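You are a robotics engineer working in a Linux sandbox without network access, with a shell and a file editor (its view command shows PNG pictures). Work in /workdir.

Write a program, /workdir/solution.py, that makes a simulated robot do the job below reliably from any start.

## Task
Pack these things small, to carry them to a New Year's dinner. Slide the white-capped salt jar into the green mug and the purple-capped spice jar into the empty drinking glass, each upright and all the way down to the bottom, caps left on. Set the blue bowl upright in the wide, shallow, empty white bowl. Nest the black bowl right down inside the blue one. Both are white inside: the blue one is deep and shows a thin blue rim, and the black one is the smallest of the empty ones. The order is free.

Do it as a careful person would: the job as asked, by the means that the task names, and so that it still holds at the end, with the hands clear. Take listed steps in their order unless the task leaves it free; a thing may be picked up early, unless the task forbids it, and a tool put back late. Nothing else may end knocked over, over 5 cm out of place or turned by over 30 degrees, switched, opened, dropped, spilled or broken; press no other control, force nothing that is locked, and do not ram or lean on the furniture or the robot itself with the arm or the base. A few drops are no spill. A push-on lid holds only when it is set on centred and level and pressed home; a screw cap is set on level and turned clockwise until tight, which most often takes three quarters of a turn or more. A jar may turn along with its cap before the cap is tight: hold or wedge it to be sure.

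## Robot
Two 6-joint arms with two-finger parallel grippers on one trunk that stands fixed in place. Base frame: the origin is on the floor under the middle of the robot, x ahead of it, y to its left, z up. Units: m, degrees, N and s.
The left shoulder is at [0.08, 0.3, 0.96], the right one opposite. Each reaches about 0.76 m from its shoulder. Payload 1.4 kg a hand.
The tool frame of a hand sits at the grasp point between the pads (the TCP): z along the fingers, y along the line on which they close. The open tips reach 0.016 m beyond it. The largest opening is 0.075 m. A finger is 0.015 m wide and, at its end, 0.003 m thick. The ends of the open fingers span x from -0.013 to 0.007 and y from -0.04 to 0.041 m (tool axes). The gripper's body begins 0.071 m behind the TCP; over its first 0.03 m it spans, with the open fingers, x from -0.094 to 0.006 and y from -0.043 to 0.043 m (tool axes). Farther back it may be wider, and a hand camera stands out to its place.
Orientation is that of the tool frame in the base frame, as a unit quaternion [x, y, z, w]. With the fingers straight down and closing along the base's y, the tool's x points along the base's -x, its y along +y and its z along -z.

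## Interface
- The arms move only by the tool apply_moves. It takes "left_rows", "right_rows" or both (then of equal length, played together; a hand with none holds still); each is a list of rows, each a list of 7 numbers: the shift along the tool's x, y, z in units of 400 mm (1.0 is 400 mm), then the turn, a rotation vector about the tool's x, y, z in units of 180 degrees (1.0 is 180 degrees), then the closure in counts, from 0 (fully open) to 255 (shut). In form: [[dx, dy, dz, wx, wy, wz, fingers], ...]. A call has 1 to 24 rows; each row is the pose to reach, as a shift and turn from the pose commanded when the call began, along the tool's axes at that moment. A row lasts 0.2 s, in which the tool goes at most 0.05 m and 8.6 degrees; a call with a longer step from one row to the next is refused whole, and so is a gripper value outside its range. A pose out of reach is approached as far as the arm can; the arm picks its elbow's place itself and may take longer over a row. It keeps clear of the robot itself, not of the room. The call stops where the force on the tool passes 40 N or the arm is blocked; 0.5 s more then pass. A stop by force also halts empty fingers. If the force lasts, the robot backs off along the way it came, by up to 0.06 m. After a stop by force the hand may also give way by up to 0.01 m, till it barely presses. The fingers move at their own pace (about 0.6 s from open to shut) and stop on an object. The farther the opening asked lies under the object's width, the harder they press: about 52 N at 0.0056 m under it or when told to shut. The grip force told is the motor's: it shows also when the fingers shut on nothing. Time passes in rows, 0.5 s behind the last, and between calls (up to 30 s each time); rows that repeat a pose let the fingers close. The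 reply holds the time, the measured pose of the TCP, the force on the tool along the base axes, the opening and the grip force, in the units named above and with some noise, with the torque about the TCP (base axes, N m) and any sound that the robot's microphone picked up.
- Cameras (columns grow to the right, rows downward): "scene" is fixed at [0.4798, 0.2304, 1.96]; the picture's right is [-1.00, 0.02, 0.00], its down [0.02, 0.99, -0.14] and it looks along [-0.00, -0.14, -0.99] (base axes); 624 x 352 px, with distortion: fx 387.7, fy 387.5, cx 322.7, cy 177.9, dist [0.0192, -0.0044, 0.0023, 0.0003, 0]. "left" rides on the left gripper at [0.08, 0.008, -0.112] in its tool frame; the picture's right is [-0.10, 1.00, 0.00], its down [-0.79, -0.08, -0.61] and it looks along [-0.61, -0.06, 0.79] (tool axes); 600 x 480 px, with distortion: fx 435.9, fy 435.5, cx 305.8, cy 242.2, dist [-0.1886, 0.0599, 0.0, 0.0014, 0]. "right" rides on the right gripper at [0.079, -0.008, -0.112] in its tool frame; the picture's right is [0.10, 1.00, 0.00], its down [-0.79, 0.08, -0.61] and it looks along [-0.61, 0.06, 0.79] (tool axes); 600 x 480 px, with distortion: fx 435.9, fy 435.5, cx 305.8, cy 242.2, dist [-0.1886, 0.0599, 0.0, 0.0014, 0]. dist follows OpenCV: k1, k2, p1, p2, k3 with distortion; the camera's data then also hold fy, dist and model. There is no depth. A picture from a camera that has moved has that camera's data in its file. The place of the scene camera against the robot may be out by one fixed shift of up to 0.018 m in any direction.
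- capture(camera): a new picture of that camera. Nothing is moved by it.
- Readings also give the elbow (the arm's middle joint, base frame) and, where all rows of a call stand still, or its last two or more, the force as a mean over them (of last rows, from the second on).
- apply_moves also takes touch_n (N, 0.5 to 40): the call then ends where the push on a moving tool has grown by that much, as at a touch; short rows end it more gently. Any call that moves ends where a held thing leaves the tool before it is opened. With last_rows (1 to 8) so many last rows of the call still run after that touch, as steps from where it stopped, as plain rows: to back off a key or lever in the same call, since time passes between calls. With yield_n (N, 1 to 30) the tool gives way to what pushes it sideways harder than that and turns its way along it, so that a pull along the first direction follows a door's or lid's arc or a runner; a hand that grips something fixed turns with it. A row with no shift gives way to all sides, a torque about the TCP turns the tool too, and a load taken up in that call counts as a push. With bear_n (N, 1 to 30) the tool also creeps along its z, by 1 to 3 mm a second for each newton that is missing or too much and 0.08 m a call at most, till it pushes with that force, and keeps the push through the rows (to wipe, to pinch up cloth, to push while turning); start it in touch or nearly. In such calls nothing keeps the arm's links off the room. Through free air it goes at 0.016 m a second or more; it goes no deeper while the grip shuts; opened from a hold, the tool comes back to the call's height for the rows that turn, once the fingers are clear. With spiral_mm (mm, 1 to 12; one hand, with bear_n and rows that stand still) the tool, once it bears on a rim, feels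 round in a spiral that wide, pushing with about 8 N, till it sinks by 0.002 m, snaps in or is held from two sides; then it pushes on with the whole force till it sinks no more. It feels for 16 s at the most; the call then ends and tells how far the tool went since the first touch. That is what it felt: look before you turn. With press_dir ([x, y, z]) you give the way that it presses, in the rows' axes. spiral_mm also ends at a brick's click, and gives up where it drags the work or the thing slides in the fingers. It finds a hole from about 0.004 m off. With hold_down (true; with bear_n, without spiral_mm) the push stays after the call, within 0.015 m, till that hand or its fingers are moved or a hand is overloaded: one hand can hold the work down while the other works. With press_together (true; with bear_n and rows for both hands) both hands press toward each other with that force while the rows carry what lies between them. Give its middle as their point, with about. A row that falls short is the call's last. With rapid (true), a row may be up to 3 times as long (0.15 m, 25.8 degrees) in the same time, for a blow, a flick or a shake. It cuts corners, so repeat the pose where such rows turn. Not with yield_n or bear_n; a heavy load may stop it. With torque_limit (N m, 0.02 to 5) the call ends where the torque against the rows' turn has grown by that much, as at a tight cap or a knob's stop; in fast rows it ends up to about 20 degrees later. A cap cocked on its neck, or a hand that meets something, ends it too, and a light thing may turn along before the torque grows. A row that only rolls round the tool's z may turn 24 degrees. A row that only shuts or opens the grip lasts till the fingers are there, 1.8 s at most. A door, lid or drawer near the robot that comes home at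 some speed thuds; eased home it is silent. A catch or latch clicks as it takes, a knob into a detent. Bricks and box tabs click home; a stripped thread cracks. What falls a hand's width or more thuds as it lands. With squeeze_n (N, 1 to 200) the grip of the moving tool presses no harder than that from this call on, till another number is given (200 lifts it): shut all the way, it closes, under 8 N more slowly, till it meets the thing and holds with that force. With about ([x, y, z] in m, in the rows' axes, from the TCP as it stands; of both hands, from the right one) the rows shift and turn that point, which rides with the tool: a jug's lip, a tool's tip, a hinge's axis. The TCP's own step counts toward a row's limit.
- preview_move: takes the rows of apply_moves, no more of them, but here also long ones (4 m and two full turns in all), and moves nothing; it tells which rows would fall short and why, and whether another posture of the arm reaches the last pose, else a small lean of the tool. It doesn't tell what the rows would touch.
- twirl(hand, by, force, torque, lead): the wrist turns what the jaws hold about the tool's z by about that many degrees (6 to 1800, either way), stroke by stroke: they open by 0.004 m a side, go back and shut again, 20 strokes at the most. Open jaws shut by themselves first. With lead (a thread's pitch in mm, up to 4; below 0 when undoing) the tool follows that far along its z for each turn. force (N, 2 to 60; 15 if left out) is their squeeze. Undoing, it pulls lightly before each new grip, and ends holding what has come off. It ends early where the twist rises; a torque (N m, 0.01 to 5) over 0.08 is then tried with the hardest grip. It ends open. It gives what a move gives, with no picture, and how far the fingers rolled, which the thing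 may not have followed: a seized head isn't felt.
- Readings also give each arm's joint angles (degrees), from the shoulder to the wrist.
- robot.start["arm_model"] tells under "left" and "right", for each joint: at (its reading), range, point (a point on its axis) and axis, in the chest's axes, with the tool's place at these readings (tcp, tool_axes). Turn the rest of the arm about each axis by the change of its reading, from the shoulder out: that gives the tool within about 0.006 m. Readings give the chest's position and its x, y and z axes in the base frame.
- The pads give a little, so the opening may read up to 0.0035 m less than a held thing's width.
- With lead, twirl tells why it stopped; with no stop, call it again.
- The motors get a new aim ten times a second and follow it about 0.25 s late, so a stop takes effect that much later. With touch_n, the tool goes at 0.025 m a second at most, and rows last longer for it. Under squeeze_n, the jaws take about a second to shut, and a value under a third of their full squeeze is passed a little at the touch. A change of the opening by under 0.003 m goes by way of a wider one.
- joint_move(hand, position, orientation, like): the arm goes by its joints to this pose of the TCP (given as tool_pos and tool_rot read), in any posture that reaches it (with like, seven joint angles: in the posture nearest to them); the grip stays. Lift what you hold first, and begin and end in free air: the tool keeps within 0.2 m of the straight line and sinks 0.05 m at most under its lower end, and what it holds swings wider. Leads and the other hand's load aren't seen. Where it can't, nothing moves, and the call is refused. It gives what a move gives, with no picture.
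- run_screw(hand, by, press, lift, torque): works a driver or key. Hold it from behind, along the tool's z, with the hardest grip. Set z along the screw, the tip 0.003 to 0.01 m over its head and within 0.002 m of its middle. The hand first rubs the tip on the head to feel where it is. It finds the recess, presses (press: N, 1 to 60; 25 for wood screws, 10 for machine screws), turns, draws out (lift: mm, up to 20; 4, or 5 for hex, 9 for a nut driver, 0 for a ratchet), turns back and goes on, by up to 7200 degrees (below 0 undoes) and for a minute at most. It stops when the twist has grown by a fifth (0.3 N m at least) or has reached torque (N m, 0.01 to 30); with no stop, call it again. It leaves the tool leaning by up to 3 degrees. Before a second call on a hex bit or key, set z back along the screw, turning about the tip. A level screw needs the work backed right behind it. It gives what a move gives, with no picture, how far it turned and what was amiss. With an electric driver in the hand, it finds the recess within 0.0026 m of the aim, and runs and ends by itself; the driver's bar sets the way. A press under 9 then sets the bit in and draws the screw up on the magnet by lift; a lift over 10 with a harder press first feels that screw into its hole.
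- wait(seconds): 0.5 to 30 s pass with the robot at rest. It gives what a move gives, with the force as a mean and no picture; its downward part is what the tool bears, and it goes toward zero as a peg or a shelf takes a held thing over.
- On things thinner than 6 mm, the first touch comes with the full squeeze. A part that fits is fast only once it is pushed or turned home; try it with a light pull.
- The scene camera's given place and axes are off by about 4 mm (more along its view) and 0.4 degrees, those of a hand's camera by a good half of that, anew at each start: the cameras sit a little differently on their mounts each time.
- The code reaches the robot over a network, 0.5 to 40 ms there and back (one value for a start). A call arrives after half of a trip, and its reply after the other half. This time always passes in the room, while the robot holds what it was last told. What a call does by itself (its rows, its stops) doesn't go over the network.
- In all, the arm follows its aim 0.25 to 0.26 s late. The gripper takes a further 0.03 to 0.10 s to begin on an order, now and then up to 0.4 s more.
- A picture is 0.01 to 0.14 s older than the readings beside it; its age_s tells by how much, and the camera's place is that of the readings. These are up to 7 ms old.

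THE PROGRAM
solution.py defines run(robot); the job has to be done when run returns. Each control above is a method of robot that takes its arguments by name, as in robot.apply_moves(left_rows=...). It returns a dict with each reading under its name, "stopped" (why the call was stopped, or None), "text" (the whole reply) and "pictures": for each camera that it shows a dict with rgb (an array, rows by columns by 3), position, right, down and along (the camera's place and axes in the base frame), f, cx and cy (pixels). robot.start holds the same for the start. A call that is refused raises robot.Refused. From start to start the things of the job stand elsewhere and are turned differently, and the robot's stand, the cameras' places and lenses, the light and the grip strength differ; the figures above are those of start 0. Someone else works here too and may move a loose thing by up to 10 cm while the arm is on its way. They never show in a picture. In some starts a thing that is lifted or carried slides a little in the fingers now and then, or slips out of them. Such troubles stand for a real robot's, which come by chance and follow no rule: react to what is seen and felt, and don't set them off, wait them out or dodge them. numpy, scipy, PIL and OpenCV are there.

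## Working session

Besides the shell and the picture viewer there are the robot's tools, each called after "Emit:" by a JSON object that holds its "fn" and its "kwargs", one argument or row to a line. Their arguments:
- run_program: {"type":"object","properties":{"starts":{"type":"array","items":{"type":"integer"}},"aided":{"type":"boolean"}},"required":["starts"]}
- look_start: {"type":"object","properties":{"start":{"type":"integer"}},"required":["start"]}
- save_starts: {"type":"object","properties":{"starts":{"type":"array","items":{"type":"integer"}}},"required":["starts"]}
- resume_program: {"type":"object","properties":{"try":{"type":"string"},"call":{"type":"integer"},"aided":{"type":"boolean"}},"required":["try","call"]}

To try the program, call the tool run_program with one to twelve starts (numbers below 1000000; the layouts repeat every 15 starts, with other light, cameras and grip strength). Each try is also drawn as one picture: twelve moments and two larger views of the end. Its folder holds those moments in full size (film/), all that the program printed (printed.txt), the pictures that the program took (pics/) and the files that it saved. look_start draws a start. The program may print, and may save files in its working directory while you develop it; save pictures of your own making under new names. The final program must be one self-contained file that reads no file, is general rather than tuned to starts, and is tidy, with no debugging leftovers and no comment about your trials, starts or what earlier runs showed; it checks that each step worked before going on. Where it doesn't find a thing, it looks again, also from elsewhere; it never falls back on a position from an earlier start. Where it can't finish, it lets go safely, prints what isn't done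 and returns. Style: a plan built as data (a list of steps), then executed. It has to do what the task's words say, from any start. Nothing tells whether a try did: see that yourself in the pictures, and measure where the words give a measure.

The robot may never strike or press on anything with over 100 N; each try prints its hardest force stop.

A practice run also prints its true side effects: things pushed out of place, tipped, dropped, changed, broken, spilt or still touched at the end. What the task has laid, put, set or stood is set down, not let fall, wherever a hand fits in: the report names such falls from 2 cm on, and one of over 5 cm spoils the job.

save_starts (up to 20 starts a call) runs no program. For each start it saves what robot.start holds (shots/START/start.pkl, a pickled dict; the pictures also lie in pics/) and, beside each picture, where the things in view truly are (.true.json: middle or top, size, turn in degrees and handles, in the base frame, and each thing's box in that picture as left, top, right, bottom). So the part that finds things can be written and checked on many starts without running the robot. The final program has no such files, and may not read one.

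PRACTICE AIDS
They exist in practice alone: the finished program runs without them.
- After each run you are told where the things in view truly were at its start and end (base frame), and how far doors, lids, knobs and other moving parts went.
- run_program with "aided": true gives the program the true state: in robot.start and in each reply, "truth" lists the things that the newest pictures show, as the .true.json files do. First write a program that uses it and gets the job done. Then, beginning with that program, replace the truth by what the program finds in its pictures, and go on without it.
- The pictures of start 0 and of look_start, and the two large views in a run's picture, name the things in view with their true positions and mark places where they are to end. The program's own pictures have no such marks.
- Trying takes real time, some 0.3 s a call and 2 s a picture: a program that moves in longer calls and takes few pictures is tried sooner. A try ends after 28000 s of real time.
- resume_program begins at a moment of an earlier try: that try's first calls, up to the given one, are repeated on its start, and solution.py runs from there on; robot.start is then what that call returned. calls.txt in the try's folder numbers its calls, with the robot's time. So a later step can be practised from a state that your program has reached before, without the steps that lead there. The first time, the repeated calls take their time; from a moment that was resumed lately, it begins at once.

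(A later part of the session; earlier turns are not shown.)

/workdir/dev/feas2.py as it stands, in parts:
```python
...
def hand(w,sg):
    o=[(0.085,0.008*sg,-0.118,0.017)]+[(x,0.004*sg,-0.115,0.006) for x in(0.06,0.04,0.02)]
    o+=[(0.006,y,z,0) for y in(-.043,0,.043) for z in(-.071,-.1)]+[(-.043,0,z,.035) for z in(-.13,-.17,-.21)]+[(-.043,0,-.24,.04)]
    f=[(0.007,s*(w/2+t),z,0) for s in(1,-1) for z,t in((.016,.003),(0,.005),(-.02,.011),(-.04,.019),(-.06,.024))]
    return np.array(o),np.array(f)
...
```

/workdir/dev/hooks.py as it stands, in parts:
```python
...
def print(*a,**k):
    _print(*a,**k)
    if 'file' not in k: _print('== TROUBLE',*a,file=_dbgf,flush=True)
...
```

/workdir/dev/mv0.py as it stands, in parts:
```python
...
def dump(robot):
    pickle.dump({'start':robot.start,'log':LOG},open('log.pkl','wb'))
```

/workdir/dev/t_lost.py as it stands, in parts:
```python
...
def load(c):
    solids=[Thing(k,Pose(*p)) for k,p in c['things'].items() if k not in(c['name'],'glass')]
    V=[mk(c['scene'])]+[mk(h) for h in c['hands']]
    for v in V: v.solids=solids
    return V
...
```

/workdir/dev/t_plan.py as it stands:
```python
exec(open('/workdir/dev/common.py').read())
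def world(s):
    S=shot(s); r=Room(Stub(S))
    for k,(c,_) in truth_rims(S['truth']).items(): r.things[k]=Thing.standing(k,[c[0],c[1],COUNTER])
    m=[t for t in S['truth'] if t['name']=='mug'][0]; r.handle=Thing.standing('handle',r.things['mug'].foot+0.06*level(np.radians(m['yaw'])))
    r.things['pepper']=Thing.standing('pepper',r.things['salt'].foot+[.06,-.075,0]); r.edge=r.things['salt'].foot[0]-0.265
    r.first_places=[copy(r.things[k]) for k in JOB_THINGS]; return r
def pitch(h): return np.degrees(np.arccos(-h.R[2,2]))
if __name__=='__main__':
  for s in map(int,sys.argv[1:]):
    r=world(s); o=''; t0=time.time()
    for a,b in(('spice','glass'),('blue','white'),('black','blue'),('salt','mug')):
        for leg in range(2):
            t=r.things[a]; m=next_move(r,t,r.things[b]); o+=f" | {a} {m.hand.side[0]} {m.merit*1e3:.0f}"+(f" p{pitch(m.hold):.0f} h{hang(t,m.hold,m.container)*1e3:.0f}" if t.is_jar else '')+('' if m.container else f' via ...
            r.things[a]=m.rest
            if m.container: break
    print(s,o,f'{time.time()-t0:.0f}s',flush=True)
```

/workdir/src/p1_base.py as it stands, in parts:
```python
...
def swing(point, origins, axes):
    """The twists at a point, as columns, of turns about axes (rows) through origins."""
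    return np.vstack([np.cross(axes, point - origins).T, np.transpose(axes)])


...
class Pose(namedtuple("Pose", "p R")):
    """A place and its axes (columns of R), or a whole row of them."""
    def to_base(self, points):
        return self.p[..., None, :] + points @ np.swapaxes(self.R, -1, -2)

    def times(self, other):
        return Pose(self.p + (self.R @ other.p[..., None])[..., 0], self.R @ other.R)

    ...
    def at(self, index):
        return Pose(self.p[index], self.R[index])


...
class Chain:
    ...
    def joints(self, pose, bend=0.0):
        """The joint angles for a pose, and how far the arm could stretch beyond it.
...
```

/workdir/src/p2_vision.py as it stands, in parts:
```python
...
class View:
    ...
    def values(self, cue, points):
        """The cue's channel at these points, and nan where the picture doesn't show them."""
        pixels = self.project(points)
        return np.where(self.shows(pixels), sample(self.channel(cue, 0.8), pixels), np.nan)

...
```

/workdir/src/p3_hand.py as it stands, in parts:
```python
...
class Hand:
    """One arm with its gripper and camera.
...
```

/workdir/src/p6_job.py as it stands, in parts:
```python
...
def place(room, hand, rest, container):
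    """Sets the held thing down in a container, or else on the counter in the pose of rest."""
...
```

```bash
cd /workdir && cat > dev/t_sag.py <<'E'
import pickle,glob,sys,numpy as np
sys.path.insert(0,'dev'); import final_v1 as S
from scipy.spatial.transform import Rotation as Ro
np.set_printoptions(linewidth=220,suppress=True,precision=2)
out=[]
for f in sorted(glob.glob('runs/0[12][0-9]_*/log.pkl')+glob.glob('runs/0[3-9][0-9]_*/log.pkl')):
    try: L=pickle.load(open(f,'rb')); C=pickle.load(open(f.replace('log.pkl','cases.pkl'),'rb'))
    except Exception as e: continue
    s=L['start']
    if s.get('clock',0)>1 or not C or 'hands' not in C[0]: continue
    class R_: start=s
    H={a:S.Hand(R_,a) for a in('left','right')}
    cmd={a:[np.array(s[a+'_tool_pos']),Ro.from_quat(s[a+'_tool_rot'])] for a in H}
    ok={a:True for a in cmd}; at={c['call']:c for c in C}
    for i,(n,kw,d) in enumerate(L['log']):
        if n=='apply_moves':
            a='left' if 'left_rows' in kw else 'right'; r=np.array(kw[a+'_rows'][-1]); p,R=cmd[a]
            cmd[a]=[p+R.apply(r[:3]*.4),R*Ro.from_rotvec(r[3:6]*np.pi)]
            if d['stopped'] or any(k in kw for k in('touch_n','bear_n','yield_n')): ok[a]=False
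        c=at.get(i+1)
        if c and c['side'] and ok[c['side']]:
            a=c['side']; h=c['hands'][a]; hand=H[a]
            if len(h['errors'])!=15: break
            hand.errors=h['errors']; hand.reading=S.Pose(*h['reading'])
            q=hand.chain.joints(hand.reading)[0]; cp=S.Pose(cmd[a][0],cmd[a][1].as_matrix()); sag=hand.chain.joints(cp)[0]-q
            pose,pts,axes=hand.chain.place(q+hand.errors[:6])
            tau=np.zeros(6)
            if h['held']:
                com=pose.times(S.Pose(*h['grip'])).to_base(np.array([[0,0,.04]]))[0]
                tau=S.swing(com,pts,axes)[2]
            out.append(dict(run=f.split('/')[1],a=a,held=h['held'],sag=sag,tau=tau,q=q,gap=np.linalg.norm(cp.p-hand.pose.p),err=h['errors'][:6],off=hand.reading.p-hand.pose.p))
pickle.dump(out,open('/tmp/sag.pkl','wb'))
for held in(None,'blue','black','salt','spice'):
    o=[x for x in out if x['held']==held]; sag=np.array([x['sag'] for x in o]); tau=np.array([x['tau'] for x in o]); gap=np.array([x['gap'] for x in o])*1e3
    k=(sag*tau).sum(0)/((tau*tau).sum(0)+1e-9)
    print(held,len(o),'mean sag',np.degrees(sag.mean(0)),'rad per m',k.round(3),'resid',np.degrees((sag-k*tau).std(0)),'gap pct',np.percentile(gap,[10,50,90,100]).round())
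E_=np.degrees([x['err'] for x in out]); print('errors mean',E_.mean(0),'sd',E_.std(0),'max',np.abs(E_).max(0))
print('offset',np.percentile([np.linalg.norm(x['off'])*1e3 for x in out],[10,50,90,100]))
o=[x for x in out if x['held']=='blue']
import collections
G=collections.defaultdict(list)
for x in o: G[x['run']].append(x)
print(np.sort([np.mean([x['sag'][3]/x['tau'][3] for x in v if abs(x['tau'][3])>.1]) for v in G.values()]))
E
python3 dev/t_sag.py; cat dev/common.py | head -60; sed -n 1,60p dev/t_mc2.py
```

```text
None 1591 mean sag [ 0.02  0.25 -0.01 -0.31  0.01  0.03] rad per m [0. 0. 0. 0. 0. 0.] resid [0.23 0.64 0.66 0.47 0.3  0.25] gap pct [ 4. 10. 18. 38.]
blue 200 mean sag [ 0.06 -1.82 -1.95 -6.04  1.57  0.93] rad per m [0.   0.06 0.07 0.5  0.52 0.53] resid [0.18 0.74 0.6  0.62 0.31 0.23] gap pct [46. 54. 70. 85.]
black 153 mean sag [-0.07 -1.22 -1.12 -2.91  0.59  0.69] rad per m [0.   0.05 0.05 0.34 0.34 0.39] resid [0.15 0.7  0.55 0.55 0.33 0.23] gap pct [25. 34. 43. 55.]
salt 233 mean sag [ 0.06 -0.76 -0.58 -1.74  0.   -0.01] rad per m [0.   0.02 0.02 0.14 0.27 0.03] resid [0.19 0.79 0.63 0.51 0.24 0.22] gap pct [13. 22. 48. 63.]
spice 155 mean sag [ 0.1  -0.83 -0.45 -0.81 -0.03 -0.02] rad per m [0.   0.03 0.02 0.07 0.13 0.22] resid [0.16 0.77 0.66 0.62 0.31 0.23] gap pct [12. 24. 34. 49.]
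errors mean [-0.15  0.4  -0.19  1.18  0.37 -0.29] sd [0.55 0.33 0.55 1.6  1.49 2.31] max [1.81 1.61 1.72 5.33 4.37 6.1 ]
offset [ 4.1   8.5  17.64 31.44]
[0.16 0.44 0.45 0.46 0.47 0.47 0.48 0.48 0.48 0.48 0.48 0.49 0.49 0.49 0.49 0.49 0.49 0.49 0.49 0.49 0.49 0.49 0.49 0.5  0.5  0.5  0.5  0.5  0.5  0.5  0.5  0.5  0.51 0.51 0.51 0.51 0.51 0.51 0.51 0.52 0.52 0.52 0.52
 0.52 0.52 0.53 0.53 0.53 0.54 0.54 0.54 0.54 0.54 0.54 0.54 0.54 0.54 0.54 0.55 0.55 0.55 0.55 0.56 0.58]
import sys,pickle,json,time,glob
sys.path.insert(0,'/workdir/dev')
from vis0 import truth_rims,dots,grid
exec(''.join(open(f).read() for f in sorted(glob.glob('/workdir/src/p*.py'))))
np.set_printoptions(linewidth=220,suppress=True,precision=2)
class Stub:
    def __init__(s,start): s.start=start
def shot(s):
    S=pickle.load(open(f'/workdir/shots/{s}/start.pkl','rb')); S['truth']=json.load(open(f'/workdir/shots/{s}/pics/000_scene.true.json'))['things']; return S
def draw(view,things,sc=1):
    im=view.rgb.copy(); im[view.free==0]=im[view.free==0]*0.6+[60,0,0]; im=cv2.resize(im.clip(0,255).astype(np.uint8),None,fx=sc,fy=sc,interpolation=cv2.INTER_CUBIC)
    for t in things:
        for e in t.samples(view):
            px,n=view.edge_pixels(e); o,f=view.edge_offsets(e.cue,px,n,3); f&=np.abs(o)<1.3; sh=view.shows(px)
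            [cv2.circle(im,tuple(((p+.5)*sc-.5).round().astype(int).tolist()),2 if sc==1 else 1,(0,255,0) if ok else (255,0,0),-1) for p,ok in zip(px[sh],f[sh])]
    return im[...,::-1]
import replay
class Cam:
    def __init__(s,D): s.D=D; s.start=D['start']; s.call=0
    def capture(s,camera):
        for c in (s.call,s.call-1):
            if camera in s.D['log'][c-1][2].get('pictures',{}): return {'pictures':{camera:replay.pic(s.D,c)[1]}}
def cases(run):
    """Yields (case, room, hand) with the room as it was after each look."""
    D=replay.load(run); cam=Cam(D); room=Room(cam)
    for c in pickle.load(open(f'/workdir/runs/{run}/cases.pkl','rb')):
        cam.call=c['call']; room.scene_pose=Pose(*c['scene']); room.edge=c['edge']; room.things={k:Thing(k,Pose(*p)) for k,p in c['things'].items()}
        for h in room.hands:
            s=c['hands'][h.side]; h.errors=s['errors'].copy(); h.mount=Pose(*s['mount']); h.reading=Pose(*s['reading']); h.opening=s['opening']; h.held=None
        yield c,room,next((h for h in room.hands if h.side==c['side']),None)
MID=dict(blue=.0425,white=.0225,black=.034,glass=.046,salt=.04,spice=.043,mug=.0475)
def miss(t,c): return (t.foot+MID[t.name]*t.axis-c['truth'][t.name][0])*1e3
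import os; os.environ['OMP_NUM_THREADS']=os.environ['OPENBLAS_NUM_THREADS']='1'
exec(open('/workdir/dev/t_plan.py').read().split("if __name__")[0])
RANGE=dict(white=((.488,.53),(0,.1)),blue=((.47,.525),(-.29,-.175)),black=((.464,.5),(.275,.415)),glass=((.63,.66),(.24,.41)),spice=((.665,.71),(.09,.245)),mug=((.705,.75),(-.1,.05)))
def layout(seed,sx):
    g=np.random.default_rng(seed); r=Room(Stub(shot(0))); o=np.array([sx,g.choice([-.1,-.05,0,.05,.1]),0])
    r.things['salt']=Thing.standing('salt',o+[.665,-.19,COUNTER]); r.things['pepper']=Thing.standing('pepper',o+[.725,-.265,COUNTER]); r.edge=.4+sx
    for k,(X,Y) in RANGE.items():
        while True:
            t=Thing.standing(k,o+[g.uniform(*X),g.uniform(*Y),COUNTER])
            if k=='white' and g.random()<.33: t=Thing.standing(k,o+[.53,.06,COUNTER])
            if all(np.linalg.norm(t.foot-u.foot)>t.radius+u.radius+(.03 if k!='mug' else .045) for u in r.things.values()): break
        r.things[k]=t
    while True:
        r.handle=Thing.standing('handle',r.things['mug'].foot+.06*level(g.uniform(0,6.3)))
        if all(np.linalg.norm(r.handle.foot-u.foot)>.03+u.radius for k,u in r.things.items() if k!='mug'): break
    r.first_places=[copy(r.things[k]) for k in JOB_THINGS]
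    for h in r.hands: h.reading=parking(h)
    return r,o
def solve(r):
    done=set(); log=[]
    for step in PLAN*2:
        if step in done or (step.after and step.after not in done): continue
        for _ in range(4):
            t,c=r.things[step.thing],r.things[step.container]; m=next_move(r,t,c)
            if m.merit>=TIGHT:
                t.pose=m.rest.pose; log.append(f'{step.thing[:3]}-{m.hand.side[0]}{m.merit*1e3:.0f}')
                if m.container: done.add(step); break
            elif g:=helpful_pull(r,t,c):
                w=r.things['white']; w.pose=w.pose.shifted(-r.leeway*unit(flat(g[1][:,2]))); r.leeway=0; log.append('pull')
            else: log.append(f'{step.thing[:3]}-X{m.merit*1e3:.0f}'); break
    return len(done)==4,log
if __name__=='__main__':
    sx=float(sys.argv[1])
    for seed in range(int(sys.argv[2]),int(sys.argv[3])):
        r,o=layout(seed,sx); t0=time.time(); far=lambda k:min(np.linalg.norm((r.things[k].foot-h.chain.base)[:2]) for h in r.hands)
        head=f"{seed} y{o[1]:+.2f} mug {far('mug'):.3f} spice {far('spice'):.3f}"; ok,log=solve(r)
        print('ok  ' if ok else 'FAIL',head,' '.join(log),f'{time.time()-t0:.0f}s',flush=True)
```

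```bash
cd /workdir && ls && ls dev src && wc -l src/*
```

```text
dev
pics
runs
shots
solution.py
src
start0
view
dev:
build.py
cal1.py
cal2.py
cases.py
common.py
d1.py
d2.py
e1.py
e2.py
e3.py
e4.py
ed.py
fake.py
fake2.py
feas.py
feas2.py
final_v1.py
fing.py
force_fine.py
force_right.py
harness.py
hooks.py
kin.py
mont.py
mv0.py
peek.py
prof.py
replay.py
s.sh
src_bak1
src_bak2
src_bak3
src_bak4
src_bak5
t_14.py
t_a4.py
t_a5.py
t_again.py
t_again2.py
t_again3.py
t_block.py
t_block2.py
t_block3.py
t_det.py
t_edge.py
t_fing.py
t_fold.py
t_glass.py
t_glass2.py
t_held.py
t_hide.py
t_hollow.py
t_imp.py
t_imp0.py
t_lay.py
t_lost.py
t_lost0.py
t_lost2.py
t_lying.py
t_mc.py
t_mc2.py
t_mc3.py
t_mem.py
t_moved.py
t_pep.py
t_plan.py
t_play.py
t_pull.py
t_pull2.py
t_route.py
t_sag.py
t_salt.py
t_score.py
t_track.py
t_truth.py
vis0.py
x1.py
x2.py
x3.py
x4.py
x5.py
x6.py
x7.py

src:
p1_base.py
p2_vision.py
p3_hand.py
p4_room.py
p5_plan.py
p6_job.py
  213 src/p1_base.py
  615 src/p2_vision.py
  256 src/p3_hand.py
  297 src/p4_room.py
  255 src/p5_plan.py
  359 src/p6_job.py
 1995 total
```

```bash
cd /workdir && cat src/p1_base.py src/p3_hand.py
```

```text
"""Packs two jars into a mug and a glass, and nests three bowls.

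Every thing of the job is a solid of revolution. The program finds them by
their rims and outlines, calibrates both arms and the scene camera against
them, and then works through PLAN. Each step is planned against reach and
clearance, steered by fresh pictures, and checked before the next one begins.
Units are metres and radians, unless a name or docstring says degrees.
"""
from collections import namedtuple
from contextlib import contextmanager, suppress
from copy import copy
from functools import cached_property, lru_cache, partial
from itertools import product
from operator import attrgetter, itemgetter

import cv2
import numpy as np
from scipy.linalg import block_diag
from scipy.spatial.transform import Rotation

COUNTER = 0.914
UP = np.array([0.0, 0.0, 1.0])
FULL_OPENING = 0.075


class Trouble(Exception):
    """A step can't go on as it was planned."""


# What ends a step: a trouble, or a picture or pose from which nothing can be reckoned.
SETBACKS = (Trouble, ValueError, IndexError)


# ---------------------------------------------------------------- geometry

def unit(v):
    return v / (np.linalg.norm(v, axis=-1, keepdims=True) + 1e-12)


def dot(a, b):
    return (a * b).sum(-1)


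def turn(rotvec):
    return Rotation.from_rotvec(rotvec).as_matrix()


def turn_between(r_from, r_to):
    """The rotation vector, in base axes, that takes r_from to r_to."""
    return Rotation.from_matrix(r_to @ np.swapaxes(r_from, -1, -2)).as_rotvec()


def turn_onto(a, b):
    """The shortest rotation that takes the direction a to b."""
    normal = np.cross(a, b)
    return turn(unit(normal) * np.arctan2(np.linalg.norm(normal, axis=-1), dot(a, b))[..., None])


def level(heading):
    """The level direction with this heading."""
    heading = np.asarray(heading, float)
    return np.stack([np.cos(heading), np.sin(heading), 0 * heading], -1)


def heading_of(v):
    return np.arctan2(v[..., 1], v[..., 0])


def flat(v):
    return v * [1, 1, 0]


def tool_axes(heading, pitch, roll=0.0):
    """Tool axes with the fingers pitched from straight down toward a heading."""
    angles = np.stack(np.broadcast_arrays(heading, np.pi - pitch, roll), -1)
    return Rotation.from_euler("ZYZ", angles).as_matrix()


def axes_of(*columns):
    u, _, vt = np.linalg.svd(np.array(columns, float).T)
    return u @ vt


def swing(point, origins, axes):
    """The twists at a point, as columns, of turns about axes (rows) through origins."""
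    return np.vstack([np.cross(axes, point - origins).T, np.transpose(axes)])


def slide(axes):
    """The twists, as columns, of shifts along axes (rows)."""
    return np.vstack([np.transpose(axes), np.zeros((3, len(axes)))])


class Pose(namedtuple("Pose", "p R")):
    """A place and its axes (columns of R), or a whole row of them."""

    def to_base(self, points):
        return self.p[..., None, :] + points @ np.swapaxes(self.R, -1, -2)

    def times(self, other):
        return Pose(self.p + (self.R @ other.p[..., None])[..., 0], self.R @ other.R)

    def inverse(self):
        return Pose(-self.p @ self.R, self.R.T)

    def shifted(self, shift):
        return Pose(self.p + shift, self.R)

    def twisted(self, twist):
        """Shifted by twist[:3] and turned on the spot by twist[3:]."""
        return Pose(self.p + twist[..., :3], turn(twist[..., 3:]) @ self.R)

    def turned_about(self, point, rotation):
        return Pose(point + rotation @ (self.p - point), rotation @ self.R)

    def twist_to(self, other):
        return np.concatenate([other.p - self.p, turn_between(self.R, other.R)], -1)

    def near(self, other, within):
        """Whether the other pose is within this distance, and turned by less than ten times as much."""
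        twist = self.twist_to(other)
        return np.linalg.norm(twist[:3]) < within and np.linalg.norm(twist[3:]) < 10 * within

    def at(self, index):
        return Pose(self.p[index], self.R[index])


def row_of(poses):
    """Joins single poses and rows of poses into one row."""
    return Pose(np.concatenate([np.reshape(pose.p, (-1, 3)) for pose in poses]),
                np.concatenate([np.reshape(pose.R, (-1, 3, 3)) for pose in poses]))


def straight(poses, step=0.012, angle=np.radians(4)):
    """A closely spaced row of poses along straight legs through the given ones."""
    legs = [poses[0]]
    for a, b in zip(poses, poses[1:]):
        twist = a.twist_to(b)
        count = int(max(np.linalg.norm(twist[:3]) / step, np.linalg.norm(twist[3:]) / angle)) + 1
        legs.append(a.twisted(np.linspace(0, 1, count + 1)[1:, None] * twist))
    return row_of(legs)


class Chain:
    """Closed-form kinematics of one arm, with its lengths taken from the arm model.

    The joints are heading, shoulder (from upright), elbow bend, wrist bend,
    side bend and roll.
    """

    def __init__(self, model, chest):
        point = np.array(model["point"]) + chest
        roll_axis = unit(np.array(model["axis"][6]))
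        crossing = point[6] + roll_axis * dot(point[5] - point[6], roll_axis)
        tool = Pose(np.array(model["tcp"]) + chest, axes_of(*model["tool_axes"]))
        self.base = np.r_[point[0, :2], point[1, 2]]
        self.offset = np.linalg.norm(point[1] - self.base)
        self.upper = np.linalg.norm(point[3] - point[1])
        self.fore = np.linalg.norm(point[4] - point[3])
        self.link = np.linalg.norm(crossing - point[4])
        self.crossing = (crossing - tool.p) @ tool.R
        real = [0, 1, 3, 4, 5, 6]
        span = np.radians(np.array(model["range"])[real] - np.array(model["at"])[real, None])
        self.limits = self.joints(tool)[0][:, None] + span
        self.limits[0] = np.radians([-120, 120])

    def joints(self, pose, bend=0.0):
        """The joint angles for a pose, and how far the arm could stretch beyond it.

        The elbow keeps at least this bend, even if the tool falls short for it.
        """
        crossing = pose.p + pose.R @ self.crossing
        heading = heading_of(crossing - self.base)
        out, left = level(heading), level(heading + np.pi / 2)
        z = pose.R[..., 2]
        side = np.arcsin(np.clip(dot(z, left), -1, 1))
        slope = np.arctan2(dot(z, out), z[..., 2]) % (2 * np.pi)
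        link = np.sin(slope)[..., None] * out + np.cos(slope)[..., None] * UP
        wrist = crossing - self.link * link - self.base
        ahead, above = dot(wrist, out) - self.offset, wrist[..., 2]
        stretch = np.hypot(ahead, above)
        cosine = (stretch**2 - self.upper**2 - self.fore**2) / (2 * self.upper * self.fore)
        elbow = np.arccos(np.clip(cosine, -1, np.cos(bend)))
        shoulder = np.arctan2(ahead, above) - np.arctan2(
            self.fore * np.sin(elbow), self.upper + self.fore * np.cos(elbow))
        x = np.cross(left, link)
        roll = np.arctan2(dot(pose.R[..., 0], np.cross(z, x)), dot(pose.R[..., 0], x))
        angles = np.stack([heading, shoulder, elbow, slope - shoulder - elbow, side, roll], -1)
        return angles, self.upper + self.fore - stretch

    def place(self, angles):
        """The tool's pose, and a point on each joint's axis with that axis."""
        out, left = level(angles[..., 0]), level(angles[..., 0] + np.pi / 2)
        slopes = np.cumsum(angles[..., 1:4], -1)
        points = [self.base + 0 * out, self.base + self.offset * out]
        for index, length in enumerate((self.upper, self.fore, self.link)):
            slope = slopes[..., index, None]
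            link = np.sin(slope) * out + np.cos(slope) * UP
            points.append(points[-1] + length * link)
        side, roll = angles[..., 4, None], angles[..., 5, None]
        z = np.cos(side) * link + np.sin(side) * left
        unrolled = np.cross(left, link)
        x = np.cos(roll) * unrolled + np.sin(roll) * np.cross(z, unrolled)
        R = np.stack([x, np.cross(z, x), z], -1)
        axes = np.stack([UP + 0 * out, left, left, left, -unrolled, z], -2)
        return Pose(points[-1] - R @ self.crossing, R), np.stack(points + points[-1:], -2), axes

    def spare(self, pose, offsets):
        """What is left of the reach and the joints' ranges, in metres; below 0 is out of reach."""
        angles, stretch = self.joints(pose)
        angles = angles - offsets
        room = np.minimum(angles - self.limits[:, 0], self.limits[:, 1] - angles)
        return np.minimum(stretch, 0.15 * room.min(-1))


# ------------------------------------------------------------------- hands

def along_lines(corners, spacing):
    """Evenly spaced rows between one corner and the next; the first three columns are places."""
    corners = np.array(corners, float)
    return np.vstack([np.linspace(a, b, int(np.linalg.norm(b[:3] - a[:3]) / spacing) + 2)
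                      for a, b in zip(corners, corners[1:])])


# A finger's edges from tip to root, as (x, distance behind the pad's face, z) in tool axes.
FINGER_FRONT = [(.007, 0, .016), (.007, 0, -.06)]
FINGER_OUTSIDE = [(.007, .0024, .016), (.007, .007, -.011), (.007, .0237, -.052)]
FINGER_BACK = [(-.005, 0, .016), (-.05, .003, -.029), (-.08, .003, -.06)]

# The rest of a hand, as lines of balls (x, y, z, radius) in tool axes.
HAND_LINES = [
    [(.085, -.006, -.118, .015), (.085, .006, -.118, .015)],
    [(.07, 0, -.115, .008), (.01, 0, -.115, .008)],
    [(.004, -.045, -.073, .002), (.004, .045, -.073, .002), (-.092, .045, -.073, .002),
     (-.092, -.045, -.073, .002), (.004, -.045, -.073, .002), (.004, -.05, -.1, .002),
     (.004, .05, -.1, .002), (-.092, .05, -.1, .002), (-.092, -.05, -.1, .002)],
    [(-.043, 0, -.12, .036), (-.043, 0, -.24, .04)],
]
LINK_RADIUS = 0.042
# How far friction lets each joint trail its command, to either side.
PLAY = np.radians([0.2, 0.5, 0.35, 0.35, 0.3, 0.2])
CUBE = np.array([(x, y, z) for x in (-1, 1) for y in (-1, 1) for z in (-1, 1)])

# How far the fingers reach down a cap or a bowl's wall, the range of openings that a good grip
# has, an opening that frees the thing, one with which to take it out of a container, and the
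# finest step to ask of the arm that carries it: under a heavy load, finer ones may stall the arm.
Grasp = namedtuple("Grasp", "depth widths release narrow finest")
FINEST = 0.004
GRASPS = {
    "blue": Grasp(.029, (.0025, .02), .04, .06, .015),
    "black": Grasp(.018, (.0015, .008), .013, .026, FINEST),
    "salt": Grasp(.013, (.046, .058), .06, .07, FINEST),
    "spice": Grasp(.015, (.032, .044), .046, .06, FINEST),
}


def finger_edge(corners, opening, side):
    return np.array(corners) * [1, side, 1] + [0, side * opening / 2, 0]


def finger_points(opening, side, spacing):
    return np.vstack([along_lines(finger_edge(corners, opening, side), spacing)
                      for corners in (FINGER_FRONT, FINGER_OUTSIDE, FINGER_BACK)])


def both_fingers(opening, spacing):
    return np.vstack([finger_points(opening, side, spacing) for side in (1, -1)])


class Fingers:
    """The outline of a hand's own open fingers, in tool axes."""

    pose = Pose(np.zeros(3), np.eye(3))

    def samples(self, view):
        for side in (1, -1):
            for corners, inward in ((FINGER_OUTSIDE, -side), (FINGER_BACK[:2], side)):
                line = finger_edge(corners, FULL_OPENING, side)
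                for a, b in zip(line, line[1:]):
                    points = a + np.linspace(0.15, 0.85, 20)[:, None] * (b - a)
                    yield Samples(DARK, points, unit(b - a) + 0 * points, [0, inward, 0] + 0 * points)


def eased(count):
    """Shares of a way, one for each row, that begin and end gently."""
    steps = np.minimum(np.minimum(np.arange(count) + 1, count - np.arange(count)), 3)
    return np.cumsum(steps) / steps.sum()


class Hand:
    """One arm with its gripper and camera.

    Its poses are real ones. They differ from the readings by errors: six joint offsets, a shift
    of the arm's base, and a shift and a turn of the hand. The joints are soft: they trail their
    command by lead, through friction, and by sag, through load.
    """

    def __init__(self, robot, side):
        self.robot, self.side = robot, side
        self.outward = 1 if side == "left" else -1
        self.chain = Chain(robot.start["arm_model"][side], np.array(robot.start["chest position"]))
        self.errors = np.zeros(15)
        self.note(robot.start)
        self.mount = self.reading.inverse().times(View(robot.start["pictures"][side]).pose)
        self.lead = self.sag = self.empty_sag = np.zeros(6)
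        self.closure = 0
        # The held thing, its pose in tool axes, and the look of a jar when it was taken.
        self.held = self.grip = self.imprint = None
        # The poses by which the hand gets out of a narrow place.
        self.way_out = []

    def note(self, reply):
        self.reading = Pose(np.array(reply[self.side + "_tool_pos"]),
                            Rotation.from_quat(reply[self.side + "_tool_rot"]).as_matrix())
        self.opening = reply[self.side + "_grip_width"]

    def pose_at(self, angles):
        """The real pose at which the joints read these angles."""
        pose = self.chain.place(angles + self.errors[:6])[0]
        return pose.shifted(self.errors[6:9]).times(Pose(self.errors[9:12], turn(self.errors[12:])))

    def real(self, reading):
        return self.pose_at(self.chain.joints(reading)[0])

    def on_chain(self, pose):
        """A real pose without the errors of base and hand."""
        return pose.shifted(-self.errors[6:9]).times(Pose(self.errors[9:12], turn(self.errors[12:])).inverse())

    def angles(self, pose, bend=0.0):
        """What the joints read at a real pose."""
        return self.chain.joints(self.on_chain(pose), bend)[0] - self.errors[:6]

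    def path_by_joints(self, goal):
        start, end = self.angles(self.pose), self.angles(goal)
        return self.pose_at(np.linspace(start, end, int(np.abs(end - start).max() / 0.03) + 21))

    def spare(self, poses):
        """What is left of the arm's reach at these poses."""
        return self.chain.spare(self.on_chain(poses), self.errors[:6])

    def reaches(self, path):
        """Whether the arm can follow a close row of poses without a jump of its joints."""
        steps = np.diff(self.angles(path), axis=0)
        return np.abs(steps).max() < 0.6 and self.spare(path).min() > min(0, self.spare(self.pose) - 0.001)

    @property
    def pose(self):
        return self.real(self.reading)

    def error_slopes(self, reading):
        """How the camera's pose at this reading changes with each of the errors."""
        pose, points, axes = self.chain.place(self.chain.joints(reading)[0] + self.errors[:6])
        camera = pose.times(self.mount).p
        return np.hstack([swing(camera, points, axes), slide(np.eye(3)),
                          slide(pose.R.T), swing(camera, pose.p, pose.R.T)])

    def bearing(self, point):
        return heading_of(point - self.chain.base)

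    def drawn_back(self):
        """A pose a little above the present one and nearer to the shoulder."""
        return self.pose.shifted(0.035 * UP - 0.015 * level(self.bearing(self.pose.p)))

    def balls(self, poses):
        """Centres and radii of balls that stand for hand and forearm, without the fingers."""
        hand = np.vstack([along_lines(line, 0.03) for line in HAND_LINES])
        joints = self.chain.place(self.chain.joints(poses)[0])[1]
        forearm = [joints[..., 3, :] + share * (joints[..., 2, :] - joints[..., 3, :]) for share in (0, 0.25)]
        return (np.concatenate([poses.to_base(hand[:, :3]), np.stack(forearm, -2)], -2),
                np.r_[hand[:, 3], [LINK_RADIUS] * len(forearm)])

    def cover(self, view, own=False):
        """Leaves out of a view what this arm covers; own tells that it is the hand's own view."""
        pose = self.pose
        for side in (1, -1):
            view.hide(pose.to_base(finger_points(self.opening, side, 0.01)), 6 if own else 2)
        if own:
            view.free[int(0.76 * len(view.free)):] = 0
            return
        lines = [along_lines(line, 1.0) for line in HAND_LINES]
        parts = [(pose.to_base(line[:, :3]), line[:, 3].max() + 0.004) for line in lines]
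        _, joints, axes = self.chain.place(self.chain.joints(pose)[0])
        parts += [(joints[index:index + 2], LINK_RADIUS) for index in range(4)]
        parts.append((joints[4:5] + 0.055 * axes[4], 0.035))
        for centres, radius in parts:
            view.hide((centres[:, None] + radius * CUBE).reshape(-1, 3), 2)

    def play(self, rows, **options):
        """Sends rows of (shift, turn) in the tool's axes.

        A stop puts the command where the arm is, so that an arm whose load hangs free sinks by its sag.
        """
        rows = [[*(row[:3] / 0.4), *(row[3:] / np.pi), self.closure] for row in rows]
        try:
            reply = self.robot.apply_moves(**{self.side + "_rows": rows}, **options)
        except self.robot.Refused as refusal:
            raise Trouble(f"the {self.side} arm's move was refused: {refusal}") from refusal
        self.note(reply)
        stop, thing = reply["stopped"], self.held
        if thing:
            thing.pose = self.pose.times(self.grip)
            if self.opening < GRASPS[thing.name].widths[0] or "left the tool" in str(stop):
                stop = f"the {thing.shape.label} has slipped out"
                thing.pose, self.held = Pose(flat(thing.foot) + COUNTER * UP, np.eye(3)), None
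        if stop:
            hangs_free = self.held is not None and "touch_n" not in options
            self.lead, self.sag = np.zeros(6), self.sag * hangs_free
            self.way_out = self.way_out or [self.drawn_back()]
            raise Trouble(f"{self.side} arm: {stop}")

    def commands(self, path, sag):
        """The poses to command for a path, along which the joints' sag changes to this one."""
        angles = self.angles(row_of([self.pose, path.at(slice(1, None))]))
        leads = [self.lead]
        for step in np.diff(angles, axis=0):
            leads.append(np.clip(leads[-1] + 4 * step, -PLAY, PLAY))
        return self.chain.place(angles + leads + np.linspace(self.sag, sag, len(angles)))[0]

    def follow(self, path, speed, unloading=False):
        """Goes along a close row of poses, which begins where the hand is, at about this speed.

        When unloading, the arm ceases on the way to bear its load.
        """
        if not self.reaches(path):
            raise Trouble(f"the {self.side} arm doesn't reach")
        sag = self.empty_sag if unloading else self.sag
        aims = self.commands(path, sag)
        twists = aims.at(slice(-1)).twist_to(aims.at(slice(1, None)))
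        rows = np.maximum(np.linalg.norm(twists[:, :3], axis=1) / 0.2 / speed,
                          np.linalg.norm(twists[:, 3:], axis=1) / np.radians(min(7.5, 1 + 35 * speed)))
        marks = np.r_[0, np.cumsum(rows + 1e-6)]
        calls = int(marks[-1] / 21) + 1
        start = aims.at(0)
        for part in range(calls):
            length = marks[-1] / calls
            places = np.interp(length * (part + eased(int(length) + 3)), marks, np.arange(len(marks)))
            index = np.minimum(places.astype(int), len(twists) - 1)
            poses = aims.at(index).twisted((places - index)[:, None] * twists[index])
            shifts = start.twist_to(poses)
            self.play(np.hstack([shifts[:, :3] @ start.R, shifts[:, 3:] @ start.R]))
            start = poses.at(-1)
        trail = self.chain.joints(start)[0] - self.chain.joints(self.reading)[0]
        self.lead = np.clip(trail - sag, -PLAY, PLAY)
        self.sag = trail - self.lead

    def through(self, *poses, speed=0.06, unloading=False):
        self.follow(straight([self.pose, *poses]), speed, unloading)

    def settle(self, goal, within=0.0025):
        """Goes to a goal in free air, and corrects for the soft joints."""
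        for _ in range(3):
            if not self.pose.near(goal, within):
                self.through(goal)

    def set_down(self, goal):
        """Lowers what the hand holds onto a support, and takes the strain out of the arm."""
        self.through(goal.shifted(-0.005 * UP), speed=0.025, unloading=True)
        self.through(self.pose, speed=0.025, unloading=True)

    def back_out(self):
        """Leaves a narrow place by the way it came."""
        poses, self.way_out = self.way_out, []
        if poses:
            self.through(*poses, speed=0.05)
            self.settle(poses[-1], 0.006)

    def set_opening(self, opening, **options):
        self.closure = float(np.clip(255 * (1 - opening / FULL_OPENING), 0, 255))
        self.play(np.zeros((2, 6)), **options)
```

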